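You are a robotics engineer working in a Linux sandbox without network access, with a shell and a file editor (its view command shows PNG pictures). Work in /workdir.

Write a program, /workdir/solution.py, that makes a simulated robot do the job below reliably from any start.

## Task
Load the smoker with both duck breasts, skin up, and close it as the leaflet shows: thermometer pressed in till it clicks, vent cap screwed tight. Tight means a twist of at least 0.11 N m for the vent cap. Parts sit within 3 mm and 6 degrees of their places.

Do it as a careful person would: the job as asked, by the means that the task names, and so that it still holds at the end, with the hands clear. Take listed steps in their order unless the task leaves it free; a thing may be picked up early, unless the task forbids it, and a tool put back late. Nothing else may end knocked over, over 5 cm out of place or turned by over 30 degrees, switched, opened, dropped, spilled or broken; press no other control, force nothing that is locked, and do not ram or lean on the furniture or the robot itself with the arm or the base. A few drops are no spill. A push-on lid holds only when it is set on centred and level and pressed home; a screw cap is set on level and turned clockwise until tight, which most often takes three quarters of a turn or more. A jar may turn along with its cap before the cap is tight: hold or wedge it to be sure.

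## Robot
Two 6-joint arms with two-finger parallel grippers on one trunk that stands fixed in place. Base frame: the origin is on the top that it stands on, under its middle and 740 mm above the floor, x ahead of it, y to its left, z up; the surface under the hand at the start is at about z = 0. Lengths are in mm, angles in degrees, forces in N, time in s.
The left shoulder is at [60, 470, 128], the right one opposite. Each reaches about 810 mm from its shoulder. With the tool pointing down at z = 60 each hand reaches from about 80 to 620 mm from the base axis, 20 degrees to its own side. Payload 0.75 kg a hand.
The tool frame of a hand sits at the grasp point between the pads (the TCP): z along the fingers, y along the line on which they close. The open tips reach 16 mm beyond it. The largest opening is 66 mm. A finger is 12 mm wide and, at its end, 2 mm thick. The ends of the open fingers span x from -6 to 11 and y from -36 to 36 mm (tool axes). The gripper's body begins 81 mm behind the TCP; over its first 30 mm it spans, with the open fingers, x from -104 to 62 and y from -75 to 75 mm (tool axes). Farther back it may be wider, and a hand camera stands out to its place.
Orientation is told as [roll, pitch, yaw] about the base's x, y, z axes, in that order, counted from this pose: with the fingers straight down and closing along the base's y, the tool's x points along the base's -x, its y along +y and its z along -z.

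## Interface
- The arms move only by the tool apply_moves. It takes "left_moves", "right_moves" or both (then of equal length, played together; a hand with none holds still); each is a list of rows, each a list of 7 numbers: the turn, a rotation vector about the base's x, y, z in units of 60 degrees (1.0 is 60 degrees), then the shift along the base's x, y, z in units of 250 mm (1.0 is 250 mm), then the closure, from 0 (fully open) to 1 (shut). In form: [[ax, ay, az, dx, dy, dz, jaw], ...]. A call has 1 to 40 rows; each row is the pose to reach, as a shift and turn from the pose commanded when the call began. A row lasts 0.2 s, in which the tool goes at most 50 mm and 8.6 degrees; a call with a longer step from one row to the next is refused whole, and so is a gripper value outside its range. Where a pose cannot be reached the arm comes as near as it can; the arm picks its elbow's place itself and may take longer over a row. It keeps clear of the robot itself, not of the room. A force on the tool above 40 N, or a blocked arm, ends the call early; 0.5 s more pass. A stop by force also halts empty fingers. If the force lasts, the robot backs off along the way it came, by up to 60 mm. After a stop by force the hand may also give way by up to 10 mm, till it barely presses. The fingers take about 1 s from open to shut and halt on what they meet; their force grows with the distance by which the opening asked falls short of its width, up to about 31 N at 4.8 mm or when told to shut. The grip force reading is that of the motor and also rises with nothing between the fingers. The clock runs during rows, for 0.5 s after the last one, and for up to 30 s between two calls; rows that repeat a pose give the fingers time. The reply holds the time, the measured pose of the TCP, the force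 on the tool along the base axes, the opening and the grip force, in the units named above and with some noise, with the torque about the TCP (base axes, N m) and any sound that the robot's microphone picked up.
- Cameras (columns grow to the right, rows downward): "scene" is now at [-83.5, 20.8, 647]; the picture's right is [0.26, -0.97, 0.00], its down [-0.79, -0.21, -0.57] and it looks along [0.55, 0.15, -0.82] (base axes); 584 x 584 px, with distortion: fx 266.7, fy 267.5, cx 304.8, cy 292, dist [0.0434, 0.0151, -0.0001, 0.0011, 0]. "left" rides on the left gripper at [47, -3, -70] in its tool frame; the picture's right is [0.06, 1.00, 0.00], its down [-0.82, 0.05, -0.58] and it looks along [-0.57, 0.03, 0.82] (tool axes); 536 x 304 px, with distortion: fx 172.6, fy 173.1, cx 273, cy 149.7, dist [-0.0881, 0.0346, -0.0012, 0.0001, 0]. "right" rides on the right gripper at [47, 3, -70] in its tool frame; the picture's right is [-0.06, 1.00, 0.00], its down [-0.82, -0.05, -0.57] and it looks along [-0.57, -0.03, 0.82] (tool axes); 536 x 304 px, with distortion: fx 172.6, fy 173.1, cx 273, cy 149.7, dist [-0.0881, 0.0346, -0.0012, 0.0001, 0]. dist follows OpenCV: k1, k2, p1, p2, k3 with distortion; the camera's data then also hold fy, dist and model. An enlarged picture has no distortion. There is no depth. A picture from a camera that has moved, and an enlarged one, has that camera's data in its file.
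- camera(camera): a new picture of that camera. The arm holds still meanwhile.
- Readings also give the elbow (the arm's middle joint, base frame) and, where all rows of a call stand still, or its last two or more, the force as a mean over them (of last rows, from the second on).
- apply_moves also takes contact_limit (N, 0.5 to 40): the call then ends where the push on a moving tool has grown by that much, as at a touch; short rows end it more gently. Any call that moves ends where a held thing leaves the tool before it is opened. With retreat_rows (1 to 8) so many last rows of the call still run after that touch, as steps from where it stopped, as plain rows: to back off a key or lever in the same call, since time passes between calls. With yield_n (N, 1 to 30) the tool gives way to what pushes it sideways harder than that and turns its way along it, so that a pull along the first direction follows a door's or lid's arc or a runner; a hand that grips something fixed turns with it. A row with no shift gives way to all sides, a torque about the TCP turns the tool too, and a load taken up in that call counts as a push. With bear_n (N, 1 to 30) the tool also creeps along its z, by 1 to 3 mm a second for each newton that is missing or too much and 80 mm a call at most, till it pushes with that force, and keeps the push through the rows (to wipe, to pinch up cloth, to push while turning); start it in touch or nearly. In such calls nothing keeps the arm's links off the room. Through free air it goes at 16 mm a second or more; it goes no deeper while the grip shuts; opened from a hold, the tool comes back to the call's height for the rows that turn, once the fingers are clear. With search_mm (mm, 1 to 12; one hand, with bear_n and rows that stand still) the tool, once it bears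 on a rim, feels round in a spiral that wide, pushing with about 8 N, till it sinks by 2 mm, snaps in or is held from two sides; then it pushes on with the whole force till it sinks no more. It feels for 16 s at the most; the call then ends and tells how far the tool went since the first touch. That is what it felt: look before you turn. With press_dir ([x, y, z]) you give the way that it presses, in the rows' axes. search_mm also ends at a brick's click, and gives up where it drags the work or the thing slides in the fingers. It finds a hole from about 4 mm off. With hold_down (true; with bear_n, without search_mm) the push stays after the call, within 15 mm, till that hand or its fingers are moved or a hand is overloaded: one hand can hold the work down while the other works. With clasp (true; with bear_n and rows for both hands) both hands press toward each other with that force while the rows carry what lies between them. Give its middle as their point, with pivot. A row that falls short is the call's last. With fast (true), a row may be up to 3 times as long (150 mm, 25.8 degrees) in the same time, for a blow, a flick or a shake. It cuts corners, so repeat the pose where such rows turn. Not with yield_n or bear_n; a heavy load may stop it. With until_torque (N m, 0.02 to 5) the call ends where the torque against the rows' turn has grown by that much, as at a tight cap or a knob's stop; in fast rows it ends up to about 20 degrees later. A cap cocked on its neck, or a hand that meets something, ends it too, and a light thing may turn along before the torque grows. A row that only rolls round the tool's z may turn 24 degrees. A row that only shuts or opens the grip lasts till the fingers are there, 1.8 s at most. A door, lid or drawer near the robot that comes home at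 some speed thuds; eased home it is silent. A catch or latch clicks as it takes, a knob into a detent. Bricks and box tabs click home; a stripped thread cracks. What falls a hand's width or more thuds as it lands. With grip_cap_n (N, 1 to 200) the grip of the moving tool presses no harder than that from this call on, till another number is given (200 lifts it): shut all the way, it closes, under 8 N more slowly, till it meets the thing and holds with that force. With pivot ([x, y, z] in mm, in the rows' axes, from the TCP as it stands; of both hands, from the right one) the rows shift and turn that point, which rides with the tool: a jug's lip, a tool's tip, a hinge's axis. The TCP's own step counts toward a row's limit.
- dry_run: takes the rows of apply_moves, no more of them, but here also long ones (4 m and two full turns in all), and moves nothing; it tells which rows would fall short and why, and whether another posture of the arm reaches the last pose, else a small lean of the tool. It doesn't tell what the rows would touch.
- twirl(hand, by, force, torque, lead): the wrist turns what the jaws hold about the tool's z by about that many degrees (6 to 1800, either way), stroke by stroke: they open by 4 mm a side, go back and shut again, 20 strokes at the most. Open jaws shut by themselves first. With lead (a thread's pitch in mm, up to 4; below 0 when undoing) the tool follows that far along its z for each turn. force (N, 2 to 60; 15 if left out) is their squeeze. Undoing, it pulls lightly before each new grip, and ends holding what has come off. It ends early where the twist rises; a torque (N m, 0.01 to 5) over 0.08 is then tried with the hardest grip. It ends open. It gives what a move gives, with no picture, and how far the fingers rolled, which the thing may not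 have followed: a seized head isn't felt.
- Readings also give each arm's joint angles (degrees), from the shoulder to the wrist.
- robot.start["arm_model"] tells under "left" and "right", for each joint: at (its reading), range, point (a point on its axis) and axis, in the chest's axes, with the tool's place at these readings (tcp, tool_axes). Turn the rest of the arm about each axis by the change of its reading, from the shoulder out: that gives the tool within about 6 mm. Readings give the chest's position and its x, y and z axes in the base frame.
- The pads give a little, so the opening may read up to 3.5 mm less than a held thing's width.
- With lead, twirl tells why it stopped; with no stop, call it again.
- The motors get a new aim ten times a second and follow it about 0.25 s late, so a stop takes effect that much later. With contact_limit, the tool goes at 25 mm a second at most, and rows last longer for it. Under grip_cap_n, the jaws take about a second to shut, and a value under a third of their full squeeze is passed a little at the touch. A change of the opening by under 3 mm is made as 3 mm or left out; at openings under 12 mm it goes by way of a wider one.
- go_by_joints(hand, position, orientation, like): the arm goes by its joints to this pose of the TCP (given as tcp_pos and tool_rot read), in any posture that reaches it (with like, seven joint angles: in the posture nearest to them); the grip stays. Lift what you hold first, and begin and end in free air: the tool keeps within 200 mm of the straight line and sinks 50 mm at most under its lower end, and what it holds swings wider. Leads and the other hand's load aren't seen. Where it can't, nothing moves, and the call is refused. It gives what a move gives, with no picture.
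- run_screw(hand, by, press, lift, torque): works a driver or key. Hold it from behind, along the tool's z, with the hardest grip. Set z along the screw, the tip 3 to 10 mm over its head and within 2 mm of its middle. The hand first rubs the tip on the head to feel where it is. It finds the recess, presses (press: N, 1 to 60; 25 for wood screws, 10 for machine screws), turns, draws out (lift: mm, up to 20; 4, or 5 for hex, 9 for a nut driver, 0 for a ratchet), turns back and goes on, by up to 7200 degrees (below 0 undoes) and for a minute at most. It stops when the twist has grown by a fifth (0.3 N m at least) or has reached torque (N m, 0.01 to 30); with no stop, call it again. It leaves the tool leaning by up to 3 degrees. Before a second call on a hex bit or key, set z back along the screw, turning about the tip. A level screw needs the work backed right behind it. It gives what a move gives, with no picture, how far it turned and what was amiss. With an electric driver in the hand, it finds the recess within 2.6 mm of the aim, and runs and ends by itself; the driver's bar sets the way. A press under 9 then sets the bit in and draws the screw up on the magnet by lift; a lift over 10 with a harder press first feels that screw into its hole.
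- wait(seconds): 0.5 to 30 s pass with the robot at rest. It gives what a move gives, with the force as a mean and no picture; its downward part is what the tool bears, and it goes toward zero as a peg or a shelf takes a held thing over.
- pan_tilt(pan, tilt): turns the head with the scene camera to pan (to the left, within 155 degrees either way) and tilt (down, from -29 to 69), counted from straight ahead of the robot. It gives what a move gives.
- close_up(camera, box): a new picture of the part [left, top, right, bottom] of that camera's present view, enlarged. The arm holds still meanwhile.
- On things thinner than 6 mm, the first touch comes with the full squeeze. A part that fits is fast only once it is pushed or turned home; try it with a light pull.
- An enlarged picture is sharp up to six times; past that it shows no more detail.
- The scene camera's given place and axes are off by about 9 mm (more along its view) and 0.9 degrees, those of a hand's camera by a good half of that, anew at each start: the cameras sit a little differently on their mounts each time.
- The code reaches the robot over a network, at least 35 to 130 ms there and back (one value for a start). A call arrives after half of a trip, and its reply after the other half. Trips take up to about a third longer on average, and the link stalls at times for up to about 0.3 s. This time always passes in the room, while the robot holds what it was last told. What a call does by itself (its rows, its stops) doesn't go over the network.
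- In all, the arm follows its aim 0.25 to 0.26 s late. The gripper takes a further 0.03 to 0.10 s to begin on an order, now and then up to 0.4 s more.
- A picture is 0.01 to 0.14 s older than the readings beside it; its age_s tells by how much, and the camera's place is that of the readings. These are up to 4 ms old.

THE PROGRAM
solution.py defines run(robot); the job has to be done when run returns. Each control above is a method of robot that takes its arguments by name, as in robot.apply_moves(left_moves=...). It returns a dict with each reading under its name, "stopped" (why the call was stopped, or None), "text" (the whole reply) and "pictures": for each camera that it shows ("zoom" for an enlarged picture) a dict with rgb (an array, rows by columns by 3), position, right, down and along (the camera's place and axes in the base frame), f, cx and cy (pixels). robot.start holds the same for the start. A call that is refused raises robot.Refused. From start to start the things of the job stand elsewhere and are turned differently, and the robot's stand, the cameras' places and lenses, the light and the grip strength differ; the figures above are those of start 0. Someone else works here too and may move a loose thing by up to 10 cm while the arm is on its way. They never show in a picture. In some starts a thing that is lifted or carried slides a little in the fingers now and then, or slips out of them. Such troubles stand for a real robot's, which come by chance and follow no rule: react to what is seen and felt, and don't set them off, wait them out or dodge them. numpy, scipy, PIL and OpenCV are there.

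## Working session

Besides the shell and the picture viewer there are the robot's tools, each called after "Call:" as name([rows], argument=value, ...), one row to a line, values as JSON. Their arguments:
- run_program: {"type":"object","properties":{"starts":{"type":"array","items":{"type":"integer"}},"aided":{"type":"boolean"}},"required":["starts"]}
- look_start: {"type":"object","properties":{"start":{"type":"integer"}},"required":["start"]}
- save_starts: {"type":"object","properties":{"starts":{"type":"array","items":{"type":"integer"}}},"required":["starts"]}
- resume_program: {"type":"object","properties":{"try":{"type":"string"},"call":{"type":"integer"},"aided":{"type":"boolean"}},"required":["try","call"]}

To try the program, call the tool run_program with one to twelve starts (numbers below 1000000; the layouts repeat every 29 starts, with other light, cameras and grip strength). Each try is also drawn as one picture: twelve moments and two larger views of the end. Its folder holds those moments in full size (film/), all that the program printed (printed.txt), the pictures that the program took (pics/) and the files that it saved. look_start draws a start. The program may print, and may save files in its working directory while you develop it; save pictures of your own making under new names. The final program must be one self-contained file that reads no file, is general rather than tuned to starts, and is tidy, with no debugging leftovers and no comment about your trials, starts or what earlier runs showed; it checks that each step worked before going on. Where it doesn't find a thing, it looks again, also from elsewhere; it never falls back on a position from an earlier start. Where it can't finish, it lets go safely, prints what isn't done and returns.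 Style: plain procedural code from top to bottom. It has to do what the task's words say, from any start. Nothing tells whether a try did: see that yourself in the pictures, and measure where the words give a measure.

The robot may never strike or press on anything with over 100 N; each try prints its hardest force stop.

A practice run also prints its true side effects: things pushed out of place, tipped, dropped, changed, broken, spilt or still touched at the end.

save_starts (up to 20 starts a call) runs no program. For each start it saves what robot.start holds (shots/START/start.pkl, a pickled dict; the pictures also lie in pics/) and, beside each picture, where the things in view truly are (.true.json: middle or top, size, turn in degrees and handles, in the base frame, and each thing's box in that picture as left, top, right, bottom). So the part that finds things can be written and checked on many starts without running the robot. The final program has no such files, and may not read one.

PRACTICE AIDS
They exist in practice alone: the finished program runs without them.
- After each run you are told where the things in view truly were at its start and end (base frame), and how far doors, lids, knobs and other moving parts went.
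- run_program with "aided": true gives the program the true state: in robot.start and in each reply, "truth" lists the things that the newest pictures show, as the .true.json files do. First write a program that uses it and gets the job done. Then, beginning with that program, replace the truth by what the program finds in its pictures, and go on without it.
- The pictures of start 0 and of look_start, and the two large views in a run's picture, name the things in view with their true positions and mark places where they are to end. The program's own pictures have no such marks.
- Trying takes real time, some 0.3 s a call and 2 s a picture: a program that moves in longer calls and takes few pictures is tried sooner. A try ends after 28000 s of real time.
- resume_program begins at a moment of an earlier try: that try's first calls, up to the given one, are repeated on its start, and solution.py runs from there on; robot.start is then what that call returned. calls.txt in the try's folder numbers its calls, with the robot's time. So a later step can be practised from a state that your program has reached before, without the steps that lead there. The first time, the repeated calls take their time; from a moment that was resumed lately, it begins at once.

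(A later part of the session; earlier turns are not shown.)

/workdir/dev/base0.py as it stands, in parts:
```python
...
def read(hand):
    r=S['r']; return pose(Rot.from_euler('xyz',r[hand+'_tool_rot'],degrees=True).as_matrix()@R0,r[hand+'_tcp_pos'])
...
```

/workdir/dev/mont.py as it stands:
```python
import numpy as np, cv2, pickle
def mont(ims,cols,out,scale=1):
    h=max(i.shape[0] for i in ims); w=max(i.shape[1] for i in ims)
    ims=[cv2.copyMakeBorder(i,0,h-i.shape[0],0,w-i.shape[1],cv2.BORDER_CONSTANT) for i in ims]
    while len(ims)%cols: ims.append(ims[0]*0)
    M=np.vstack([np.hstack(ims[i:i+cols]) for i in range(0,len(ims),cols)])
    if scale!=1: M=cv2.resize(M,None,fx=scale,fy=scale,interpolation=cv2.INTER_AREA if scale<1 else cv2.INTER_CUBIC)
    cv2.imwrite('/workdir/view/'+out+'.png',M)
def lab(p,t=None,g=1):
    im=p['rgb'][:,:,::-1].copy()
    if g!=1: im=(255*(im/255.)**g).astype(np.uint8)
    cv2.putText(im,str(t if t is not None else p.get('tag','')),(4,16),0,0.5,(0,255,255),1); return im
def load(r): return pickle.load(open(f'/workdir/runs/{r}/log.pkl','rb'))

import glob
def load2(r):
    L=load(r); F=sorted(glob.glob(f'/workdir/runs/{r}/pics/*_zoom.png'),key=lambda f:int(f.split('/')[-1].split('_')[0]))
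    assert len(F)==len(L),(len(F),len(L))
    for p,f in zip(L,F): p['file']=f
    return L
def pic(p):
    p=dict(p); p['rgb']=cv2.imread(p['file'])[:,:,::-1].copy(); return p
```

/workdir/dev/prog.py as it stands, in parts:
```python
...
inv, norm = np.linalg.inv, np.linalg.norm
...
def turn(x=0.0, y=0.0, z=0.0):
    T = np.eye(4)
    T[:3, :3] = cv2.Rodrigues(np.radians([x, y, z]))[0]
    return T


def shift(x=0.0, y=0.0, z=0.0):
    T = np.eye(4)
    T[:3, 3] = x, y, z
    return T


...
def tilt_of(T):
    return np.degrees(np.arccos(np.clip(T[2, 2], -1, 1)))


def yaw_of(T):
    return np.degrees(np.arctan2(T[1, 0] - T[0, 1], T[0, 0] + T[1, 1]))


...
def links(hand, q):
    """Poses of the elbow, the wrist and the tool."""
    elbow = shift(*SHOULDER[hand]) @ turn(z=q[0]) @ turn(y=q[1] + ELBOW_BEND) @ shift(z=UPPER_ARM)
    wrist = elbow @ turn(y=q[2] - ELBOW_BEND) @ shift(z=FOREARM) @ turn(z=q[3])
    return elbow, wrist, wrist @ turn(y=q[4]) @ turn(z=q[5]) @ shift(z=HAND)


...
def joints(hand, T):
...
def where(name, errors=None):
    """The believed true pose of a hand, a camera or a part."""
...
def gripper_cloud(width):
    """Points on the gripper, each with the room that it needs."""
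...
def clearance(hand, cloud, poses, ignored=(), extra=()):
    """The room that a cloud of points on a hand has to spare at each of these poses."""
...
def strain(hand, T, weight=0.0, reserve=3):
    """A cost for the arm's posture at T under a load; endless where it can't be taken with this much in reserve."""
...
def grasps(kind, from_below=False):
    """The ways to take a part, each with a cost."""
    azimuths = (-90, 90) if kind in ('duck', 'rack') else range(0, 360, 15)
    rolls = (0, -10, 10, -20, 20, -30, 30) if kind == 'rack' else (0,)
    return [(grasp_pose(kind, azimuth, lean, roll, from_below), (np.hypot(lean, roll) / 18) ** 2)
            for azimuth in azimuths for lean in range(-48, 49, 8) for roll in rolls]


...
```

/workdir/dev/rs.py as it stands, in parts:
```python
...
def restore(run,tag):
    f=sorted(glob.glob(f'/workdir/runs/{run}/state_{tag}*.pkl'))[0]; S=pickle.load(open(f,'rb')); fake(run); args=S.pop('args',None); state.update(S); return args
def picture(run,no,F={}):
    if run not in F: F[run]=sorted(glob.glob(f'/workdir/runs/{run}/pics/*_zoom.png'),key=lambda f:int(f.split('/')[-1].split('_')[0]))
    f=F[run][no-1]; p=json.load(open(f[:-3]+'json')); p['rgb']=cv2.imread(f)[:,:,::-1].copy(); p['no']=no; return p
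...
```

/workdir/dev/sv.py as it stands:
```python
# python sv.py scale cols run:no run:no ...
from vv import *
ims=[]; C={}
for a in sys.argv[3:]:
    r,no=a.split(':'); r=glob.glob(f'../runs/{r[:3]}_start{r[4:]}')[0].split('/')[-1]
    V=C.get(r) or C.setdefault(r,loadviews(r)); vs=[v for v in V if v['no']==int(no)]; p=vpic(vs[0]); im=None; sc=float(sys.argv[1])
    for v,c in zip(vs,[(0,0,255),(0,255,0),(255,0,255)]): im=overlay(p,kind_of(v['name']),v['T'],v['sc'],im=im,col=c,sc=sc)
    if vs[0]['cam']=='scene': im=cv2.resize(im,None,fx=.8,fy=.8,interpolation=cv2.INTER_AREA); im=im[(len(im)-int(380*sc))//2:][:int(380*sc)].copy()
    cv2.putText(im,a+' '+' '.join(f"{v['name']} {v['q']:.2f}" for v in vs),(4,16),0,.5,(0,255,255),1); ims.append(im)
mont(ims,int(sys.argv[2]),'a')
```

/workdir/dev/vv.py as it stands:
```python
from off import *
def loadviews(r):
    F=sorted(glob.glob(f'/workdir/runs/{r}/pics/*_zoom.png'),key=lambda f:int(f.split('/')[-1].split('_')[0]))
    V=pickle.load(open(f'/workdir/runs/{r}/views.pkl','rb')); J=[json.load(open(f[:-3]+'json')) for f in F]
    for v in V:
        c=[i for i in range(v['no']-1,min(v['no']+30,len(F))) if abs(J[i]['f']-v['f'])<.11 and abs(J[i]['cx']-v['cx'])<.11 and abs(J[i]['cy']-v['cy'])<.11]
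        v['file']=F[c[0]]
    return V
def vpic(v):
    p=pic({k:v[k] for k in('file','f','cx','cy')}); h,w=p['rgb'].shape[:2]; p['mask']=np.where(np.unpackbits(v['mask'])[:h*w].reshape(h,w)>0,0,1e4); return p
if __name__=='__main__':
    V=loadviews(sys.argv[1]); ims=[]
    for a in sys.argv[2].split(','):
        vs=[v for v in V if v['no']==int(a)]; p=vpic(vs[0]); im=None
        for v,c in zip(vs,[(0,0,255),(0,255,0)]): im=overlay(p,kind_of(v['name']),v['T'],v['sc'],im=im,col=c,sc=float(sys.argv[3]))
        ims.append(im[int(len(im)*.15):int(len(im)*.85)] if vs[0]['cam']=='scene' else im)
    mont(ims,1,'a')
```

```bash
cd /workdir/runs/027_start294; awk -F'[][]' '$2>=272 && $2<=336' log.txt | grep -v 'detect\|hunt' | cut -c1-260 | head -70; grep -n ' 31[0-9]\.' calls.txt | cut -c1-200 | head
```

```text
[272]   jaw l 66 -> 66.0 F0.1 moved 1.1 -1.3 -1.0
[272]   see#171 l puck ok q0.75 n61 m0.2 d -0.6 0.8 0.7 0.7 0.4 -0.0
[272] INSPECT puck True cpu 58
[272] LOCATE puck True cpu 58
[272] PLAN puck left seat lean 0 0.0 0.0 9.2 -15 span 417
[280]   jaw l 66 -> 66.0 F0.1 moved 0.2 -0.3 0.2
[280]   see#172 l puck ok q0.70 n58 m0.5 d -0.0 -0.9 0.1 -0.4 -0.1 -0.0
[281]   see#173 l puck ok q0.74 n58 m0.7 d 0.2 -1.1 0.1 -0.3 -0.1 -0.0
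[283]   see#174 l puck ok q0.76 n58 m0.5 d -0.1 -0.5 -0.3 -0.1 0.1 -0.0
[285] CLOSE_IN puck left True cpu 59
[286]   jaw l 0 -> 45.1 F18.1 moved -0.3 0.7 0.7
[289]   STOP stopped in row 4 (left hand): the held thing left the tool; the commanded pose is now the measured one
[289] TAKE puck left False cpu 59
[290]   jaw l 57 -> 57.2 F0.1 moved -0.2 -0.2 -0.2
[297]   see#183 s pan ok q0.76 n307 m0.1 d -0.0 0.0 -0.0 0.0 0.0 0.0
[297] LOCATE_PAN True cpu 59
[297]   see#184 s lid ok q0.77 n224 m0.0 d -0.0 -0.0 0.0 0.0 -0.0 -0.0
[297]   see#185 s tray ok q0.61 n232 m0.1 d 0.0 0.0 0.0 0.0 0.0 0.0
[297]   see#186 s rack ok q0.56 n240 m0.1 d -0.0 0.0 0.0 -0.0 0.0 -0.0
[297]   see#187 s duck1 ok q0.74 n96 m0.1 d -0.1 0.1 0.1 0.0 0.0 0.0
[297]   see#188 s duck2 ok q0.74 n95 m0.0 d 0.0 0.0 0.0 0.0 -0.0 -0.0
[297]   see#189 s cap ok q0.88 n64 m0.0 d 0.0 -0.0 -0.0 0.0 -0.0 -0.0
[297]   see#190 s thermometer ok q0.79 n107 m0.0 d -0.0 -0.0 0.0 -0.0 -0.0 -0.0
[297]   see#191 s puck ok q0.75 n63 m0.6 d 3.7 1.4 -5.0 0.7 -1.2 -0.0
[297] TAKE_STOCK puck True cpu 64
[297] RECOVER puck True cpu 64
[297] TRUE puck 100.1 117.7 0.5 yaw -134 tilt 0 centre 374.0 214.0 10.0 | believed 106.8 117.0 -8.5 tilt 1
[297]   off puck 158.4 -17.7 1.3 xy 106.8 117.0 F 
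[309]   jaw l 66 -> 66.0 F0.1 moved 1.1 -1.0 0.3
[309]   see#195 l puck ok q0.76 n61 m0.3 d -1.1 1.2 1.3 1.2 0.6 -0.0
[309] INSPECT puck True cpu 67
[309] LOCATE puck True cpu 67
[309] PLAN puck left seat lean 0 0.0 0.0 9.2 -60 span 420
[315]   jaw l 66 -> 66.0 F0.1 moved 0.4 -0.4 0.4
[315]   see#196 l puck ok q0.75 n58 m0.6 d 0.9 -0.5 -0.0 -0.3 -0.4 0.0
[317]   STOP stopped in row 5 (left hand): the force on the tool passed its limit at 57 N (the readings are from after the stop); the commanded pose is now the measured one
[317]   see#197 l puck ok q0.78 n58 m0.5 d 0.7 -0.4 -0.1 -0.2 -0.2 0.0
[325]   see#198 l puck ok q0.79 n57 m0.4 d -0.4 -0.4 -0.1 -0.1 -0.1 -0.0
[332]   see#199 l puck ok q0.80 n58 m0.3 d -0.1 -0.4 0.0 -0.2 -0.0 -0.0
[332] CLOSE_IN puck left False cpu 68
[333]   jaw l 66 -> 65.3 F0.0 moved -0.0 0.4 -0.4
[336] TAKE puck left False cpu 68
315:315 310.8 s close_up
316:316 312.0 s close_up
317:317 314.0 s apply_moves
318:318 315.1 s apply_moves
319:319 315.2 s close_up
320:320 317.0 s apply_moves
321:321 317.2 s close_up
322:322 318.7 s apply_moves
323:323 319.9 s apply_moves
```

```bash
cd /workdir/dev; python sv.py 0.6 2 027_294:196 027_294:197 027_294:198 027_294:199; python t12.py 027_start294 left 313 324 2>&1 | head -20; cat t12.py
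```

```text
314 [378.2 209.6  95.2] span 441 q [-41.  14.  98.   5.  68. -14.] c-q [-0.2 -0.1 -0.7  0.1  0.  -0.4] F [-7.0, 7.0, -1.9]
315 [378.6 209.2  95.6] span 441 q [-41.  14.  98.   5.  68. -14.] c-q [-0.2 -0.1 -0.6  0.1  0.  -0.4] F [-7.3, 6.6, -2.6]
317 [379.1 208.4  88.8] span 431 q [-41.  13. 101.   4.  63. -12.] c-q [ 0.1  3.4  1.6  0.4 -3.4 -2.2] F [-3.2, 2.8, -1.5]
319 [382.5 207.6  81.5] span 428 q [-41.  13. 101.   5.  61. -13.] c-q [-0.   2.8  0.8 -0.2 -1.2 -1.4] F [-6.6, 8.6, 26.3]
320 [382.3 207.6  81.2] span 428 q [-41.  13. 101.   5.  61. -13.] c-q [-0.3  3.   1.1 -0.4 -1.4 -1.5] F [-8.0, 13.5, 24.8]
321 [381.  208.4  78.1] span 427 q [-41.  14. 102.   5.  61. -13.] c-q [-0.4  3.   0.8 -0.3 -1.4 -1.6] F [-3.9, 9.5, 26.8]
322 [380.9 208.4  77.8] span 427 q [-41.  14. 102.   5.  61. -13.] c-q [-0.5  3.2  0.9 -0.2 -1.5 -1.8] F [-5.3, 13.0, 29.6]
323 [380.8 208.2  77.7] span 427 q [-41.  14. 102.   5.  61. -13.] c-q [-0.5  3.4  1.1 -0.2 -1.6 -1.8] F [-5.8, 13.2, 36.9]
from off import *
D=pickle.load(open(f'/workdir/runs/{sys.argv[1]}/drv.pkl','rb')); h=sys.argv[2]
for d in D:
    c,q,F,M,t=d[h]
    if float(sys.argv[3])<=t<=float(sys.argv[4]):
        T=links(h,q)[2]; print(f'{t:.0f}',T[:3,3],'span %.0f'%norm(T[:3,3]-HAND*T[:3,2]-SHOULDER[h]),'q',np.round(q),'c-q',c-q,'F',F)
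```

View /workdir/view/a.png

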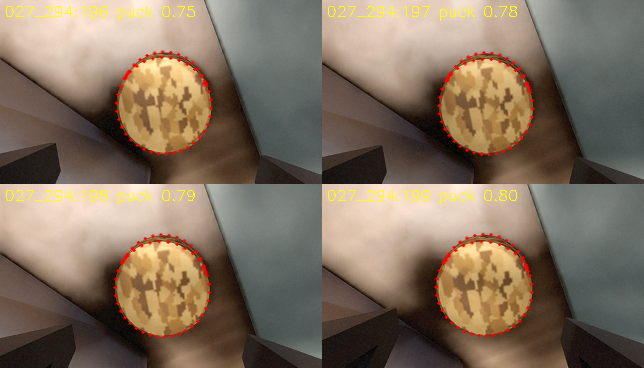

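```bash
cd /workdir/dev; cat > t17.py <<'EOF'
from off import *
import re
for d in sorted(glob.glob('/workdir/runs/02[4-9]_*')+glob.glob('/workdir/runs/03*')):
    if not os.path.exists(d+'/log.txt'): continue
    L=open(d+'/log.txt').read().split('\n'); grip=None; D=None
    for i,l in enumerate(L):
        m=re.match(r'\[(\d+)\] +(.*)',l)
        if not m: continue
        t=int(m.group(1)); w=m.group(2)
        if w.startswith('CLOSE_IN') and 'True' in w: grip=(t,w.split()[1],w.split()[2])
        if 'left the tool' in w and 'FORCED' not in w:
            D=D or pickle.load(open(d+'/drv.pkl','rb')); h=grip[2]
            P_=[(x[h][4],links(h,x[h][1])[2][:3,3]) for x in D]
            a=min(P_,key=lambda p:abs(p[0]-grip[0]))[1]; b=min(P_,key=lambda p:abs(p[0]-t))[1]
            print(d[-12:],grip[1],'dt',t-grip[0],'from',np.round(a),'moved',np.round(b-a),w[11:20],[x.split('] ')[1].split()[0] for x in L[i+1:i+4] if '] ' in x])
EOF
python t17.py
```

```text
024_start181 rack dt 9 from [466. 510.  71.] moved [-107. -378.  124.] d in row  ['TRAVEL', 'PUT', 'jaw']
024_start184 duck1 dt 8 from [ 275. -271.   27.] moved [  0.  97. 103.] d in row  ['TRAVEL', 'PUT', 'jaw']
025_start206 duck1 dt 9 from [107.  -0.  28.] moved [191. 213. 129.] d in row  ['see#206', 'see#206', 'detect']
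025_start217 duck2 dt 6 from [ 263. -209.   32.] moved [ 14.  14. 135.] d in row  ['TEXT', 'TRAVEL', 'PUT']
025_start220 tray dt 5 from [299. 411.  32.] moved [ 10. -31.  99.] d in row  ['TRAVEL', 'PUT', 'jaw']
026_start226 lid dt 4 from [ 110. -144.   39.] moved [ 0. -1. 47.] d in row  ['TAKE', 'jaw', 'see#378']
026_start232 duck2 dt 11 from [129. -19.  19.] moved [192. 182. 111.] d in row  ['TRAVEL', 'PUT', 'jaw']
026_start232 lid dt 77 from [441. -93.  43.] moved [-165.  460.   88.] d in row  ['TRAVEL', 'jaw', 'see#479']
026_start232 thermometer dt 10 from [ 99. -90.  29.] moved [194. 503. 119.] d in row  ['TRAVEL', 'PUT', 'jaw']
027_start294 puck dt 4 from [375. 207.  26.] moved [ 2.  1. 32.] d in row  ['TAKE', 'jaw', 'see#183']
027_start297 cup dt 5 from [295. 230.  23.] moved [ 1.  2. 93.] d in row  ['TRAVEL', 'PUT', 'jaw']
027_start297 puck dt 5 from [416. 303.  34.] moved [ 0.  0. 78.] d in row  ['TRAVEL', 'PUT', 'jaw']
```

```bash
cd /workdir/dev; cat off.py | head -60; for s in 292 298 301 293 291 300; do echo == $s; grep 'TRUE' ../runs/027_start$s/log.txt | cut -c1-150 | awk '!s[$3 $4 $5]++' | head -12; done
```

```text
# offline helpers
import os; os.environ['OMP_NUM_THREADS']=os.environ['OPENBLAS_NUM_THREADS']='1'
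import sys,pickle,time,types,glob,json
import numpy as np, cv2
import prog as P
from prog import *
from mont import mont,lab,load,load2,pic
np.set_printoptions(precision=1,suppress=True,linewidth=200)
NAMES={'smoker pan':'pan','steel cup':'cup','oak chip puck':'puck','drip tray':'tray','wire rack':'rack','duck breast':'duck','smoker lid':'lid','dial thermometer':'thermometer','vent cap':'cap'}
def truepose(t,az=None):
    R=turn(z=t['yaw'])
    if t['tilt']>170: R=R@turn(x=180)
    return shift(*t['centre'])@R@shift(z=-t['size'][2]/2)
def truths(tr):
    out={}
    for t in tr:
        n=NAMES.get(t['name'])
        if n=='duck': n='duck2' if 'duck1' in out else 'duck1'
        if n: out[n]=t
    return out
def overlay(p,kind,T,screens=(),im=None,col=(0,0,255),sc=1,g=.7,edges=None):
    if im is None: im=cv2.resize((255*(p['rgb'][:,:,::-1]/255.)**g).astype(np.uint8),None,fx=sc,fy=sc,interpolation=cv2.INTER_CUBIC)
    _,px,_=samples(p,P.EDGES[kind] if edges is None else edges,P.SOLIDS.get(kind,()),screens,T)
    for u in px: cv2.circle(im,tuple(np.round(((u+.5)*sc-.5)*8).astype(int)),8,col,-1,cv2.LINE_AA,3)
    return im
def fake(run):
    s=int(run.split('start')[1]); 
    st=pickle.load(open(f'/workdir/shots/{s%29}/start.pkl','rb'))
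    for c in('scene','left','right'):
        j=json.load(open(f'/workdir/runs/{run}/pics/000_{c}.json')); st['pictures'][c].update({k:j[k] for k in('f','cx','cy') if k in j})
    begin(types.SimpleNamespace(start=st)); return st
def enter(p):
    state['reply']=p['r']
    for h in HANDS: note_joints(h,joints(h,read_pose(p['r'],h)))
    if p['cam']=='scene': state['head']=camera_pose(p)
    else: note_joints(p['cam'],joints(p['cam'],camera_pose(p)@inv(state['mount'][p['cam']])))
def plot(panels,out='a',W=1200,H=170,grid=0.5):
    ims=[]
    for series in panels:
        im=np.full((H,W,3),255,np.uint8); al=np.concatenate([np.ravel(s) for s in series]); lo,hi=np.nanmin(al),np.nanmax(al); lo-=.05*(hi-lo)+1e-6; hi+=.05*(hi-lo)
        Y=lambda v:int(H-(v-lo)/(hi-lo)*H)
        for g in np.arange(np.ceil(lo/grid)*grid,hi,grid): cv2.line(im,(0,Y(g)),(W,Y(g)),(220,220,220)); cv2.putText(im,f'{g:.1f}',(0,Y(g)),0,.35,(0,0,0))
        for s,c in zip(series,[(0,0,0),(0,0,255),(255,0,0),(0,160,0),(200,0,200),(0,150,200)]):
            pts=np.array([(30+(W-40)*i//max(len(s)-1,1),Y(v)) for i,v in enumerate(s)]); cv2.polylines(im,[pts],False,c,1,cv2.LINE_AA)
            for q in pts: cv2.circle(im,tuple(q),2,c,-1)
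        im[-1]=0; ims.append(im)
    cv2.imwrite(f'/workdir/view/{out}.png',np.vstack(ims))
== 292
[102] TRUE tray 1.0 -2.0 30.5 yaw 1 tilt 0 | believed 1.2 -1.9 30.3 tilt 0
[161] TRUE tray 0.0 1.0 30.5 yaw 1 tilt 0 | believed 0.2 0.3 31.1 tilt 0
[185] TRUE rack -385.0 76.0 9.0 yaw -4 tilt 0 centre 462.0 459.0 37.0 | believed -391.3 88.0 1.5 tilt 1
[259] TRUE rack 0.0 0.0 34.0 yaw 1 tilt 0 | believed 0.4 1.1 33.5 tilt 0
[299] TRUE duck1 188.0 -286.0 0.0 yaw 90 tilt 0 centre 100.0 -114.0 13.0 | believed 169.4 -12.5 1.0 tilt 10
[299] TRUE duck2 166.0 -16.0 6.0 yaw -20 tilt 12 centre 370.0 -92.0 19.0 | believed 169.4 -12.5 1.0 tilt 10
[676] TRUE duck1 85.0 -73.0 94.0 yaw 129 tilt 0 centre 313.0 -11.0 107.0 | believed 84.3 -59.2 76.7 tilt 6
[736] TRUE duck1 84.0 -73.0 94.0 yaw 128 tilt 0 centre 313.0 -10.0 107.0 | believed 83.8 -59.1 77.2 tilt 6
[814] TRUE duck1 -50.0 -1.0 62.0 yaw 179 tilt 0 | believed -49.4 -0.4 62.0 tilt 0
== 298
[104] TRUE tray 1.3 0.5 30.5 yaw -180 tilt 0 | believed 0.4 -0.8 30.5 tilt 0
[129] TRUE rack 196.0 190.5 18.0 yaw -132 tilt 15 centre 419.0 291.0 46.0 | believed 192.7 194.8 23.0 tilt 15
[198] TRUE rack 0.4 0.9 34.0 yaw -180 tilt 0 | believed 1.5 0.6 34.1 tilt 1
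[230] TRUE duck1 -47.8 -138.3 26.0 yaw 63 tilt 173 centre 323.0 -107.0 13.0 | believed -48.3 -139.2 5.1 tilt 6
[230] TRUE duck2 -207.3 -347.6 9.0 yaw -115 tilt 0 centre 258.0 -362.0 22.0 | believed -48.3 -139.2 5.1 tilt 6
[291] TRUE duck1 -53.9 -19.5 87.0 yaw 45 tilt 173 centre 271.0 1.0 74.0 | believed -51.8 -20.6 63.2 tilt 8
[291] TRUE duck2 -207.7 -348.6 9.0 yaw -115 tilt 0 centre 258.0 -362.0 22.0 | believed -51.8 -20.6 63.2 tilt 8
[350] TRUE duck1 -48.5 1.0 87.0 yaw 11 tilt 174 | believed -45.4 -0.6 63.0 tilt 1
[589] TRUE duck2 -146.2 -221.5 9.0 yaw -143 tilt 0 centre 265.0 -221.0 22.0 | believed -147.4 -222.6 6.2 tilt 0
[689] TRUE duck2 -110.7 -135.5 13.0 yaw -157 tilt 17 centre 264.0 -128.0 26.0 | believed -112.4 -138.1 13.3 tilt 15
[758] TRUE duck1 -228.7 -377.6 185.0 yaw -180 tilt 36 centre 250.0 -398.0 198.0 | believed -231.0 -396.7 191.1 tilt 1
[758] TRUE duck2 -54.7 -64.8 47.0 yaw 106 tilt 97 centre 288.0 -42.0 60.0 | believed -231.0 -396.7 191.1 tilt 1
== 301
[131] TRUE tray 1.4 2.9 30.5 yaw -180 tilt 0 | believed 1.4 3.1 31.2 tilt 0
[180] TRUE tray 0.7 -0.7 30.5 yaw -180 tilt 0 | believed 0.4 -0.4 30.6 tilt 0
[208] TRUE rack -63.3 140.3 43.0 yaw -145 tilt 26 centre 389.0 162.0 71.0 | believed -62.5 130.6 46.7 tilt 25
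[298] TRUE rack -0.0 -0.0 34.0 yaw -180 tilt 0 | believed 0.1 -1.5 33.3 tilt 0
[329] TRUE duck1 163.4 -242.6 9.0 yaw -38 tilt 0 centre 271.0 -267.0 22.0 | believed 114.0 -164.6 10.0 tilt 1
[329] TRUE duck2 113.9 -164.2 9.0 yaw 157 tilt 0 centre 293.0 -177.0 22.0 | believed 114.0 -164.6 10.0 tilt 1
[381] TRUE duck2 -3.7 -153.5 26.0 yaw 0 tilt 173 centre 219.0 -85.0 13.0 | believed -5.5 -155.2 7.9 tilt 8
[519] TRUE duck2 46.0 -2.7 87.0 yaw -90 tilt 173 | believed 47.1 -0.5 62.6 tilt 0
[752] TRUE duck1 66.0 -12.3 86.0 yaw -9 tilt 6 centre 369.0 -37.0 99.0 | believed 80.6 0.2 64.6 tilt 3
[752] TRUE duck2 47.4 -1.3 87.0 yaw -90 tilt 174 centre 364.0 -16.0 74.0 | believed 80.6 0.2 64.6 tilt 3
[824] TRUE duck1 41.2 -7.8 86.0 yaw -8 tilt 7 centre 355.0 -16.0 99.0 | believed 32.5 -16.9 102.8 tilt 5
[824] TRUE duck2 51.1 -10.4 87.0 yaw -90 tilt 173 centre 360.0 -25.0 74.0 | believed 32.5 -16.9 102.8 tilt 5
== 293
[89] TRUE lid -25.0 -337.8 9.5 yaw -110 tilt 0 centre 440.0 -90.0 29.0 | believed -23.4 -338.7 8.9 tilt 1
[260] TRUE lid -25.0 197.4 171.5 yaw -0 tilt 2 centre 257.0 413.0 191.0 | believed -25.7 197.7 169.6 tilt 2
[282] TRUE lid -0.3 -0.9 87.5 yaw -0 tilt 0 | believed -0.7 -1.1 87.3 tilt 0
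[331] TRUE thermometer -364.6 -262.1 -12.0 yaw 175 tilt 61 centre 95.0 -135.0 13.0 | believed -380.6 -279.3 -0.5 tilt 62
[403] TRUE thermometer -82.3 -360.6 -3.0 yaw 107 tilt 62 centre 394.0 -131.0 22.0 | believed -108.9 161.8 103.7 tilt 2
[761] TRUE cap -134.5 -47.9 7.5 yaw -121 tilt 90 centre 238.0 145.0 16.0 | believed 77.3 118.5 104.0 tilt 12
== 291
[84] TRUE cup -91.8 137.6 0.0 yaw 81 tilt 0 centre 282.0 170.0 8.0 | believed -90.7 139.5 -4.2 tilt 1
[124] TRUE cup -74.2 117.2 0.0 yaw 81 tilt 0 centre 291.0 144.0 8.0 | believed -72.7 117.9 -4.1 tilt 0
[188] TRUE cup -0.9 -0.3 4.0 yaw 121 tilt 0 | believed -0.5 0.6 3.8 tilt 1
[218] TRUE puck 9.1 139.6 14.5 yaw 87 tilt 90 centre 378.0 139.0 24.0 | believed 8.5 142.8 3.1 tilt 9
[414] TRUE tray -51.9 230.7 9.5 yaw 173 tilt 0 centre 350.0 245.0 20.0 | believed -49.8 233.3 5.1 tilt 1
[490] TRUE tray 1.6 -1.6 30.5 yaw 180 tilt 0 | believed 2.9 -0.2 30.4 tilt 0
[541] TRUE tray -0.3 -2.2 30.5 yaw 180 tilt 0 | believed 0.6 -0.6 30.4 tilt 0
[541] TRUE puck -1.4 108.5 14.5 yaw -66 tilt 90 | believed -0.4 113.0 5.0 tilt 11
== 300
[88] TRUE cup -31.9 10.6 24.0 yaw 0 tilt 171 centre 286.0 -4.0 16.0 | believed -26.7 12.6 13.6 tilt 175
[136] TRUE cup -41.3 11.7 24.0 yaw -90 tilt 172 centre 277.0 -1.0 16.0 | believed -36.1 13.5 13.2 tilt 176
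[213] TRUE cup 24.2 -383.3 195.0 yaw 20 tilt 78 centre 259.0 -401.0 203.0 | believed 27.8 -391.4 200.4 tilt 79
[270] TRUE cup -0.8 -1.2 4.0 yaw -100 tilt 0 | believed -0.5 -0.9 3.9 tilt 0
[302] TRUE puck -22.7 140.4 19.5 yaw 90 tilt 180 centre 322.0 121.0 10.0 | believed -19.5 144.0 -7.4 tilt 3
[340] TRUE puck -61.1 37.1 18.5 yaw -156 tilt 90 centre 263.0 28.0 28.0 | believed -17.5 -3.3 16.4 tilt 4
[597] TRUE tray -49.6 180.6 6.5 yaw -167 tilt 5 centre 304.0 166.0 17.0 | believed -48.5 184.6 1.3 tilt 5
[686] TRUE tray -142.9 403.1 175.5 yaw 180 tilt 5 centre 259.0 403.0 186.0 | believed -150.0 404.7 180.9 tilt 6
[813] TRUE tray -117.7 423.8 180.5 yaw 180 tilt 4 centre 288.0 418.0 191.0 | believed -126.3 427.4 182.6 tilt 4
[922] TRUE tray -144.1 398.8 180.5 yaw 180 tilt 8 centre 257.0 399.0 191.0 | believed -150.5 401.1 179.4 tilt 8
[1016] TRUE tray -140.4 405.7 181.5 yaw -0 tilt 5 centre 262.0 405.0 192.0 | believed -147.3 406.1 182.0 tilt 5
[1106] TRUE tray -146.8 402.3 177.5 yaw 5 tilt 9 centre 255.0 403.0 188.0 | believed -153.9 403.7 176.9 tilt 5
```

```bash
cd /workdir/dev; f(){ awk -F'[][]' -v a=$2 -v b=$3 '$2>=a && $2<=b' ../runs/027_start$1/log.txt | grep -E "see#.* $4|hunt|detect" | cut -c1-90 | head -$5; }; f 298 222 250 duck1 8; echo; f 298 282 300 duck1 8; echo; f 301 372 404 duck1 8; echo; f 291 212 230 puck 8; echo; f 300 332 352 puck 8; echo; f 293 397 415 therm 8; echo;  f 293 755 775 cap 8; ls ../runs/027_start29{1,2,3}/state_* | sed 's/.*start//' | tr '\n' ' ' | cut -c1-1500
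```

```text
[230]   detect duck1 scene #123 0.28 234.9 554.4 5.5 yaw 80 tilt 1
[230]   hunt duck1 scene #123 0.66 328.8 -106.9 5.8 yaw 126 tilt 6
[230]   detect duck1 scene #123 0.45 372.5 67.7 62.4 yaw 25 tilt 1
[230]   see#138 s duck1 ok q0.67 n78 m0.1 d -0.3 0.0 -0.8 -0.5 -0.5 0.3

[291]   detect duck1 scene #145 0.21 571.0 -679.6 3.6 yaw 91 tilt 1
[291]   hunt duck1 scene #145 0.69 277.2 0.6 65.4 yaw -2 tilt 6
[291]   detect duck1 scene #145 0.69 278.8 0.7 63.1 yaw -1 tilt 7
[291]   see#160 s duck1 ok q0.70 n92 m0.5 d -0.2 -0.3 0.0 -2.1 -0.9 -1.1

[381]   detect duck1 scene #200 0.73 218.2 -84.0 3.9 yaw 37 tilt 7
[381]   hunt duck1 scene #200 0.66 188.8 -76.2 58.2 yaw 43 tilt 15
[381]   detect duck1 scene #200 0.44 366.9 -34.3 61.7 yaw 131 tilt 1
[381]   see#215 s duck1 ok q0.75 n96 m0.5 d -2.2 1.8 3.7 0.7 1.4 0.7
[403]   see#217 r duck1 ok q0.58 n92 m1.6 d 1.1 -1.0 -1.9 0.0 -1.7 -0.6

[218]   detect puck scene #128 0.34 377.8 137.7 4.0 yaw -0 tilt 3
[218]   hunt puck scene #128 0.36 374.2 140.3 2.9 yaw 3 tilt 9
[218]   detect puck scene #128 0.35 369.7 138.9 8.9 yaw -0 tilt 9
[218]   see#144 s puck FAIL q0.32 n64 m0.5 d 3.1 -1.0 -4.3 -0.9 0.3 -0.0
[218]   see#144 s puck FAIL q0.31 n64 m0.4 d 2.8 -0.8 -3.9 -0.6 0.7 -0.0
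[228]   detect puck left #146 0.41 379.3 132.3 8.8 yaw 0 tilt 24
[228]   hunt puck left #146 0.55 369.7 138.6 19.8 yaw -9 tilt 88
[228]   detect puck left #147 0.29 380.6 135.5 6.5 yaw -0 tilt 7

[340]   detect puck scene #180 0.15 388.5 -685.2 3.7 yaw -0 tilt 4
[340]   hunt puck scene #180 0.27 269.8 42.2 25.5 yaw -8 tilt 90
[340]   detect puck scene #180 0.32 305.5 -17.3 9.1 yaw 0 tilt 3
[340]   see#196 s puck ok q0.65 n63 m0.9 d -5.6 0.3 7.0 1.6 1.5 0.1

[403]   detect thermometer scene #218 0.14 408.3 -449.6 15.8 yaw -90 tilt 52
[403]   hunt thermometer scene #218 0.37 254.7 202.5 82.8 yaw -10 tilt 119
[403]   detect thermometer scene #218 0.44 198.2 357.7 97.8 yaw -0 tilt 5
[403]   see#238 s thermometer ok q0.58 n102 m1.1 d -4.7 -5.3 6.9 -2.3 2.6 0.0

[761]   detect cap scene #404 0.41 234.9 149.9 8.2 yaw -71 tilt 22
[761]   hunt cap scene #404 0.45 211.4 139.6 52.5 yaw -6 tilt 86
[761]   detect cap scene #404 0.48 386.5 377.9 100.0 yaw -0 tilt 11
[761]   see#424 s cap ok q0.56 n64 m0.6 d -2.3 -2.3 4.5 1.3 -0.5 -0.1
[774]   detect cap left #426 0.44 464.5 437.1 7.1 yaw -144 tilt 25
[774]   hunt cap left #426 0.34 577.4 357.6 18.0 yaw 5 tilt 43
[774]   detect cap left #427 0.30 469.8 434.8 3.6 yaw 0 tilt 3
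[774]   hunt cap left #427 0.43 431.1 432.6 66.4 yaw 8 tilt 142
291/state_hunt_cup_left_65.pkl 291/state_hunt_cup_left_66.pkl 291/state_hunt_cup_left_91.pkl 291/state_hunt_cup_left_92.pkl 291/state_hunt_cup_scene_46.pkl 291/state_hunt_cup_scene_72.pkl 291/state_hunt_puck_left_146.pkl 291/state_hunt_puck_left_147.pkl 291/state_hunt_puck_left_167.pkl 291/state_hunt_puck_left_168.pkl 291/state_hunt_puck_left_188.pkl 291/state_hunt_puck_left_189.pkl 291/state_hunt_puck_left_209.pkl 291/state_hunt_puck_left_210.pkl 291/state_hunt_puck_left_230.pkl 291/state_hunt_puck_left_231.pkl 291/state_hunt_puck_left_251.pkl 291/state_hunt_puck_left_252.pkl 291/state_hunt_puck_scene_128.pkl 291/state_hunt_puck_scene_149.pkl 291/state_hunt_puck_scene_170.pkl 291/state_hunt_puck_scene_191.pkl 291/state_hunt_puck_scene_212.pkl 291/state_hunt_puck_scene_233.pkl 291/state_hunt_puck_scene_254.pkl 291/state_hunt_tray_scene_285.pkl 291/state_puck_228.pkl 291/state_puck_255.pkl 291/state_puck_283.pkl 291/state_puck_309.pkl 291/state_puck_335.pkl 291/state_puck_360.pkl 292/state_duck1_322.pkl 292/state_duck1_370.pkl 292/state_duck1_431.pkl 292/state_duck1_488.pkl 292/state_duck1_540.pkl 292/state_duck1_591.pkl 292/state_hunt_duck1_scene_167.pkl 292/state_hunt_duck1_scene_185.pkl 292/state_hunt_duck1_scene_203.pkl 292/state_hunt_duck1_scene_221.pkl 292/state_hunt_duck1_scene_239.pkl 292/state_hunt_duck1_scene_257.pkl 292/state_hunt_duck1_scene_275.pkl 292/state_hunt_duck2_scene_307.pkl 292/state_hunt_duck2_scene_329.pkl 292/state_hunt_rack_scene_111.pkl 293/state_hun
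```

```bash
cd /workdir/dev; cat > raw.py <<'EOF'
# python raw.py scale cols RUN_START:no ... raw pictures
from rs import *
sc=float(sys.argv[1]); cols=int(sys.argv[2]); ims=[]
for a in sys.argv[3:]:
    r,n=a.split(':'); r=r.replace('_','_start'); p=picture(r,int(n)); im=(255*(p['rgb'][:,:,::-1]/255.)**.8).astype(np.uint8); k=sc*536/im.shape[1]*(.567 if im.shape[0]>400 else 1)
    im=cv2.resize(im,None,fx=k,fy=k,interpolation=cv2.INTER_AREA); cv2.putText(im,a,(3,12),0,.4,(0,255,255),1); ims.append(im)
rows=[]; 
for i in range(0,len(ims),cols):
    H=max(x.shape[0] for x in ims[i:i+cols]); rows.append(np.hstack([np.pad(x,((0,H-x.shape[0]),(0,0),(0,0))) for x in ims[i:i+cols]]))
W=max(r.shape[1] for r in rows); cv2.imwrite('/workdir/view/a.png',np.vstack([np.pad(r,((0,0),(0,W-r.shape[1]),(0,0))) for r in rows]))
EOF
python raw.py 0.7 4 027_298:138 027_298:160 027_301:215 027_301:217 027_291:144 027_291:146 027_291:147 027_300:196 027_293:238 027_293:424 027_293:426 027_293:427
```

```text
(no output)
```

View /workdir/view/a.png

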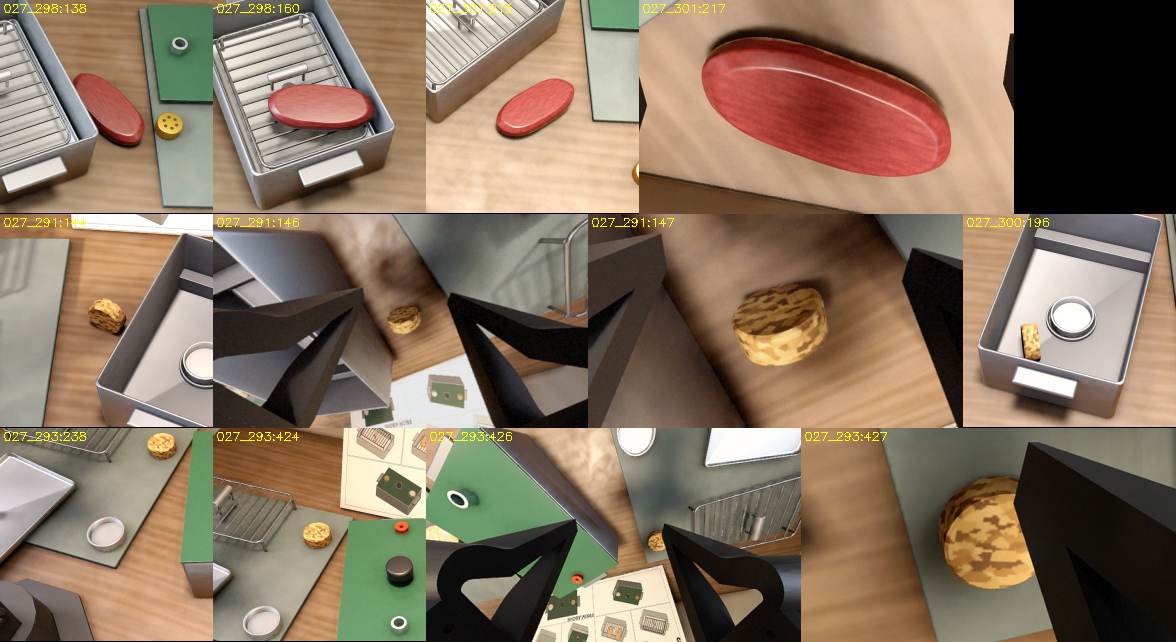

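```bash
cd /workdir/dev; cat > t18.py <<'EOF'
from rs import *
restore('027_start291','puck_228'); T=where('puck'); print(T[:3,3],T[:3,2],where('pan')[:3,3],yaw_of(where('pan')),state['setbacks'])
n=0
for h in HANDS:
    for g,e in grasps('puck'):
        G=T@g
        if tilt_of(G@DOWN)<62:
            n+=1; print(h,round(tilt_of(G@DOWN)),joints(h,G),strain(h,G),clearance(h,gripper_cloud(66),[G],['puck']))
EOF
python t18.py | head -30
```

```text
[369.8 139.6  20.2] [ 0.9 -0.4  0. ] [318.4   8.6  -0.1] -19.52483970067052 1
left 42 [-43.2  74.   12.   -8.  135.6 -29.8] inf [-31.4]
left 50 [-42.2  76.   12.  -12.7 140.7 -32.3] inf [-38.4]
left 58 [-41.2  78.1  12.  -18.2 145.6 -35.8] inf [-30.7]
left 47 [-46.5  75.3  12.    2.8 140.  -34.1] inf [-28.2]
left 54 [-44.9  77.   12.   -3.  144.8 -37.7] inf [-36.4]
left 61 [-43.4  78.9  12.   -9.9 149.3 -42.6] inf [-36.]
left 55 [-49.1  77.4  12.   13.8 144.9 -37.3] inf [-23.8]
left 60 [-47.2  78.8  12.    7.  149.3 -42.1] inf [-34.]
left 59 [ -29.3   59.1   50.9  -43.2  111.8 -168.4] inf [-25.8]
left 56 [-33.1  68.2  30.5 -37.2 125.3 175.2] inf [-22.7]
left 50 [ -32.4   57.8   48.   -34.2  112.  -179.3] inf [-17.3]
left 59 [-36.3  78.   12.  -35.4 140.2 158.6] inf [-23.7]
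left 51 [-36.1  72.7  18.6 -30.7 131.7 162.7] inf [-20.1]
left 44 [-36.   58.9  42.3 -25.2 115.2 169.7] inf [-7.5]
left 57 [-38.9  77.6  12.  -26.9 142.7 151. ] inf [-20.4]
left 49 [-39.2  75.4  12.  -22.6 137.4 153.5] inf [-10.]
left 41 [-39.8  63.1  32.6 -16.5 122.  159.2] inf [-4.9]
left 58 [-41.4  77.8  12.  -18.6 145.8 143.7] inf [-14.1]
left 50 [-42.3  75.7  12.  -13.  141.  147.3] inf [-8.1]
left 42 [-43.4  73.7  12.   -8.2 135.8 149.9] inf [-7.1]
left 61 [-43.7  78.6  12.  -10.4 149.5 136.9] inf [-15.2]
left 54 [-45.2  76.8  12.   -3.3 145.  141.9] inf [-14.2]
left 47 [-46.7  75.1  12.    2.5 140.3 145.5] inf [-7.2]
left 60 [-47.5  78.6  12.    6.5 149.6 137.3] inf [-14.8]
left 55 [-49.5  77.2  12.   13.4 145.1 142.3] inf [-12.7]
left 59 [-29.4  60.6  48.2 -43.6 112.5  10.6] 1.9549200756862524 [-42.9]
left 50 [-32.4  59.5  45.1 -34.5 112.9  -0.1] 2.2972374021421165 [-42.7]
left 56 [-33.2  71.2  25.  -38.4 127.3  -6.8] inf [-35.9]
left 44 [-35.9  60.8  39.1 -25.5 116.4 -11. ] 4.439905833862711 [-40.1]
```

```bash
cd /workdir/dev; cat t16.py; cat > t19.py <<'EOF'
# final true offsets, against the pan and against the part beneath
from off import *
import re
rows=[]
for d in sorted(sum((glob.glob(f'/workdir/runs/{p}_start*') for p in sys.argv[1:]),[])):
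    TR={}
    if not os.path.exists(d+'/log.txt'): continue
    for l in open(d+'/log.txt'):
        w=l.split()
        if len(w)>8 and w[1]=='TRUE' and 'centre' not in w:
            n=w[2]; x,y,z=map(float,w[3:6]); n=n if 'duck' not in n else 'duck+' if x>0 else 'duck-'
            TR[n]=(x,y,z,(float(w[7])+90)%180-90)
    if not {'tray','rack','duck+','duck-'}<=TR.keys(): continue
    T={n:shift(*v[:3])@turn(z=v[3]) for n,v in TR.items()}
    def o(a,b,x=0): return norm((inv(T[b] if b else np.eye(4))@T[a])[:2,3]-[x,0])
    r=[o('tray',None),o('rack',None),o('rack','tray'),o('duck+',None,50),o('duck-',None,-50),o('duck+','rack',50),o('duck-','rack',-50)]; rows.append(r); print(d[-12:],np.array(r),np.array([TR[n][3] for n in('tray','rack','duck+','duck-')]))
print('tray/pan rack/pan rack/tray duck/pan x2 duck/rack x2: rms',np.sqrt((np.array(rows)**2).mean(0)),'max',np.max(rows,0))
EOF
python t19.py 025 026; python - <<'EOF'
import json
j=json.load(open('/workdir/shots/0/pics/000_scene.true.json')); print({k:(v if k!='things' else len(v)) for k,v in j.items()})
for t in j['things']: print(t)
EOF
```

```text
from off import *
import glob,re,collections
E=collections.defaultdict(list)
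for d in sorted(glob.glob('/workdir/runs/%s_*'%sys.argv[1])):
    L=open(d+'/log.txt').read().split('\n')
    for i,l in enumerate(L):
        if 'SEATED' in l:
            n=l.split()[2]; rel=[x for x in L[:i] if ' off '+n in x]
            j=max(k for k in range(i) if 'PUT '+n in L[k]); held=[x for x in L[:j] if ' off '+n in x][-1].split('xy ')[1].split()[:2]
            c=[]
            for x in L[i+1:i+3]:
                if 'TRUE '+n[:4] in x and 'believed ' in x:
                    w=x.split(); t=np.array(w[3:6],float); b=np.array(x.split('believed ')[1].split()[:3],float); c.append((norm(t-b),t,b,float(w[7])))
            if c:
                _,t,b,yaw=min(c,key=lambda e:e[0]); seat=np.array([round(t[0]/50)*50 if 'duck' in n else 0,0])
                if n in('cap','thermometer'): continue
                E[kind_of(n)].append(np.r_[t[:2]-seat,(b-t)[:2],np.array(held,float)-t[:2],(yaw+90)%180-90])
for k,v in E.items():
    v=np.array(v); r=norm(v[:,:2],axis=1)
    print(k,len(v),'true off pct50/90/max',np.percentile(r,[50,90,100]).round(1),'| true mean',v[:,:2].mean(0).round(1),'sd',v[:,:2].std(0).round(1),'| est err',v[:,2:4].mean(0).round(1),v[:,2:4].std(0).round(1),'| held err',v[:,4:6].mean(0).round(1),v[:,4:6].std(0).round(1),'| yaw',v[:,6].mean().round(1),v[:,6].std().round(1))
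025_start203 [1.  1.  1.4 1.3 1.3 1.  2.1] [-1.  0. -2. -2.]
025_start207 [2.  1.  3.  1.1 0.7 1.9 0.3] [ 0.  0. -2. -2.]
025_start208 [1.  1.4 1.  0.9 1.  2.1 2.3] [ 1.  0. -1. -1.]
025_start209 [0.  1.  1.  1.  0.5 1.6 1.1] [ 0.  0. -2. -2.]
025_start211 [1.4 1.4 2.8 1.7 1.1 0.4 2.5] [ 0.  0. -2. -1.]
025_start212 [2.3 1.  3.2 1.  0.7 0.2 1.2] [ 0.  0. -3. -2.]
025_start214 [1.  1.  1.4 3.  2.3 2.1 1.3] [-1.  0. -2. -2.]
025_start217 [2.  3.2 4.3 0.7 1.2 3.9 3.4] [ 0.  0. -2. -2.]
025_start218 [1.  1.4 1.  1.  2.  2.2 3.2] [ 0.  0. -2. -2.]
025_start220 [1.  1.4 2.2 1.6 1.7 0.3 1.2] [ 0.  0. -3. -2.]
026_start221 [1.4 1.  2.2 1.  2.2 1.9 2.1] [ 0. -1. -1. -2.]
026_start222 [1.  1.4 1.  3.  2.  2.2 1.4] [ 0.  0. -1. -2.]
026_start223 [1.  0.  1.  0.1 2.1 0.9 1.7] [ 0. -1. -3. -4.]
026_start224 [1.  0.  1.  1.4 1.  1.4 1. ] [ 0.  0. -2. -2.]
026_start225 [1.  1.4 2.3 1.  1.3 0.5 1.4] [ 0.  0. -2. -2.]
026_start226 [0.  1.4 1.4 1.1 1.9 0.4 2.6] [ 0.  0. -1. -1.]
026_start227 [2.  1.  0.9 1.  0.4 1.8 1.5] [ 0.  0. -1. -1.]
026_start228 [1.  0.  1.  1.6 1.1 1.6 1.1] [ 0.  0. -1. -1.]
026_start229 [2.2 1.  2.  0.5 1.  1.1 0.4] [ 0.  0. -2. -1.]
026_start230 [0.  0.  0.  1.3 1.6 1.  2.4] [ 0. -1. -1. -1.]
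026_start231 [2.2 2.2 1.4 1.4 1.8 1.8 1.3] [ 0.  0. -1. -2.]
026_start232 [1.  2.2 2.8 0.4 2.3 2.4 2.2] [ 0.  1. -2. -1.]
tray/pan rack/pan rack/tray duck/pan x2 duck/rack x2: rms [1.4 1.4 2.  1.4 1.5 1.7 1.9] max [2.3 3.2 4.3 3.  2.3 3.9 3.4]
{'time_s': 0.0, 'things': 14}
{'name': 'smoker pan', 'centre': [319.0, 218.0, 47.0], 'size': [284.0, 165.0, 94.0], 'yaw': -89.0, 'tilt': 0, 'foot_top_z': [0.0, 94.0], 'box': [217, 244, 327, 327]}
{'name': 'steel cup', 'centre': [227.0, 439.0, 17.0], 'size': [56.0, 56.0, 16.0], 'yaw': -53.0, 'tilt': 0, 'foot_top_z': [9.0, 25.0], 'box': [177, 291, 199, 310]}
{'name': 'oak chip puck', 'centre': [381.0, 404.0, 19.0], 'size': [47.0, 47.0, 19.0], 'yaw': 178.0, 'tilt': 0, 'foot_top_z': [9.0, 28.0], 'box': [215, 255, 231, 270]}
{'name': 'drip tray', 'centre': [239.0, 620.0, 20.0], 'size': [226.0, 151.0, 21.0], 'yaw': 90.0, 'tilt': 0, 'foot_top_z': [9.0, 30.0], 'box': [77, 256, 182, 316]}
{'name': 'wire rack', 'centre': [460.0, 610.0, 37.0], 'size': [203.0, 130.0, 56.0], 'yaw': -90.0, 'tilt': 0, 'foot_top_z': [9.0, 65.0], 'box': [136, 211, 213, 253]}
{'name': 'duck breast', 'centre': [132.0, -14.0, 13.0], 'size': [55.0, 122.0, 26.0], 'yaw': 147.0, 'tilt': 0, 'foot_top_z': [0.0, 26.0], 'box': [322, 356, 366, 400]}
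{'name': 'duck breast', 'centre': [280.0, -155.0, 22.0], 'size': [55.0, 122.0, 26.0], 'yaw': -93.0, 'tilt': 0, 'foot_top_z': [9.0, 35.0], 'box': [397, 312, 421, 357]}
{'name': 'smoker lid', 'centre': [443.0, -90.0, 29.0], 'size': [240.0, 165.0, 39.0], 'yaw': -90.0, 'tilt': 0, 'foot_top_z': [9.0, 48.0], 'box': [343, 250, 432, 312]}
{'name': 'dial thermometer', 'centre': [238.0, -226.0, 34.0], 'size': [44.0, 44.0, 50.0], 'yaw': -90.0, 'tilt': 11, 'foot_top_z': [3.0, 64.0], 'box': [435, 340, 458, 360]}
{'name': 'vent cap', 'centre': [314.0, 14.0, 18.0], 'size': [32.0, 32.0, 17.0], 'yaw': -3.0, 'tilt': 0, 'foot_top_z': [9.0, 26.0], 'box': [339, 301, 351, 314]}
{'name': 'blue tea towel', 'centre': [324.0, -389.0, 27.0], 'corners': [[188.0, -376.0, 10.0], [459.0, -451.0, 16.0], [464.0, -375.0, 4.0], [218.0, -320.0, 1.0]], 'top_z': 80.0, 'own_corners': [[218.0, -320.0, 1.0], [353.0, -393.0, 1.0], [464.0, -375.0, 4.0], [229.0, -360.0, 38.0]], 'lies_open': 0.15, 'box': [479, 294, 555, 399]}
{'name': 'rack board', 'centre': [373.0, 565.0, 5.0], 'size': [330.0, 310.0, 9.0], 'yaw': -90.0, 'tilt': 0, 'foot_top_z': [0.0, 9.0], 'box': [119, 215, 244, 310]}
{'name': 'smoker leaflet', 'centre': [643.0, 220.0, 133.0], 'size': [420.0, 193.0, 265.0], 'yaw': -90.0, 'tilt': 0, 'foot_top_z': [0.0, 265.0], 'box': [237, 125, 383, 251]}
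{'name': 'duck board', 'centre': [373.0, -110.0, 22.0], 'size': [300.0, 310.0, 43.0], 'yaw': -90.0, 'tilt': 0, 'foot_top_z': [0.0, 43.0], 'box': [328, 252, 454, 370]}
```

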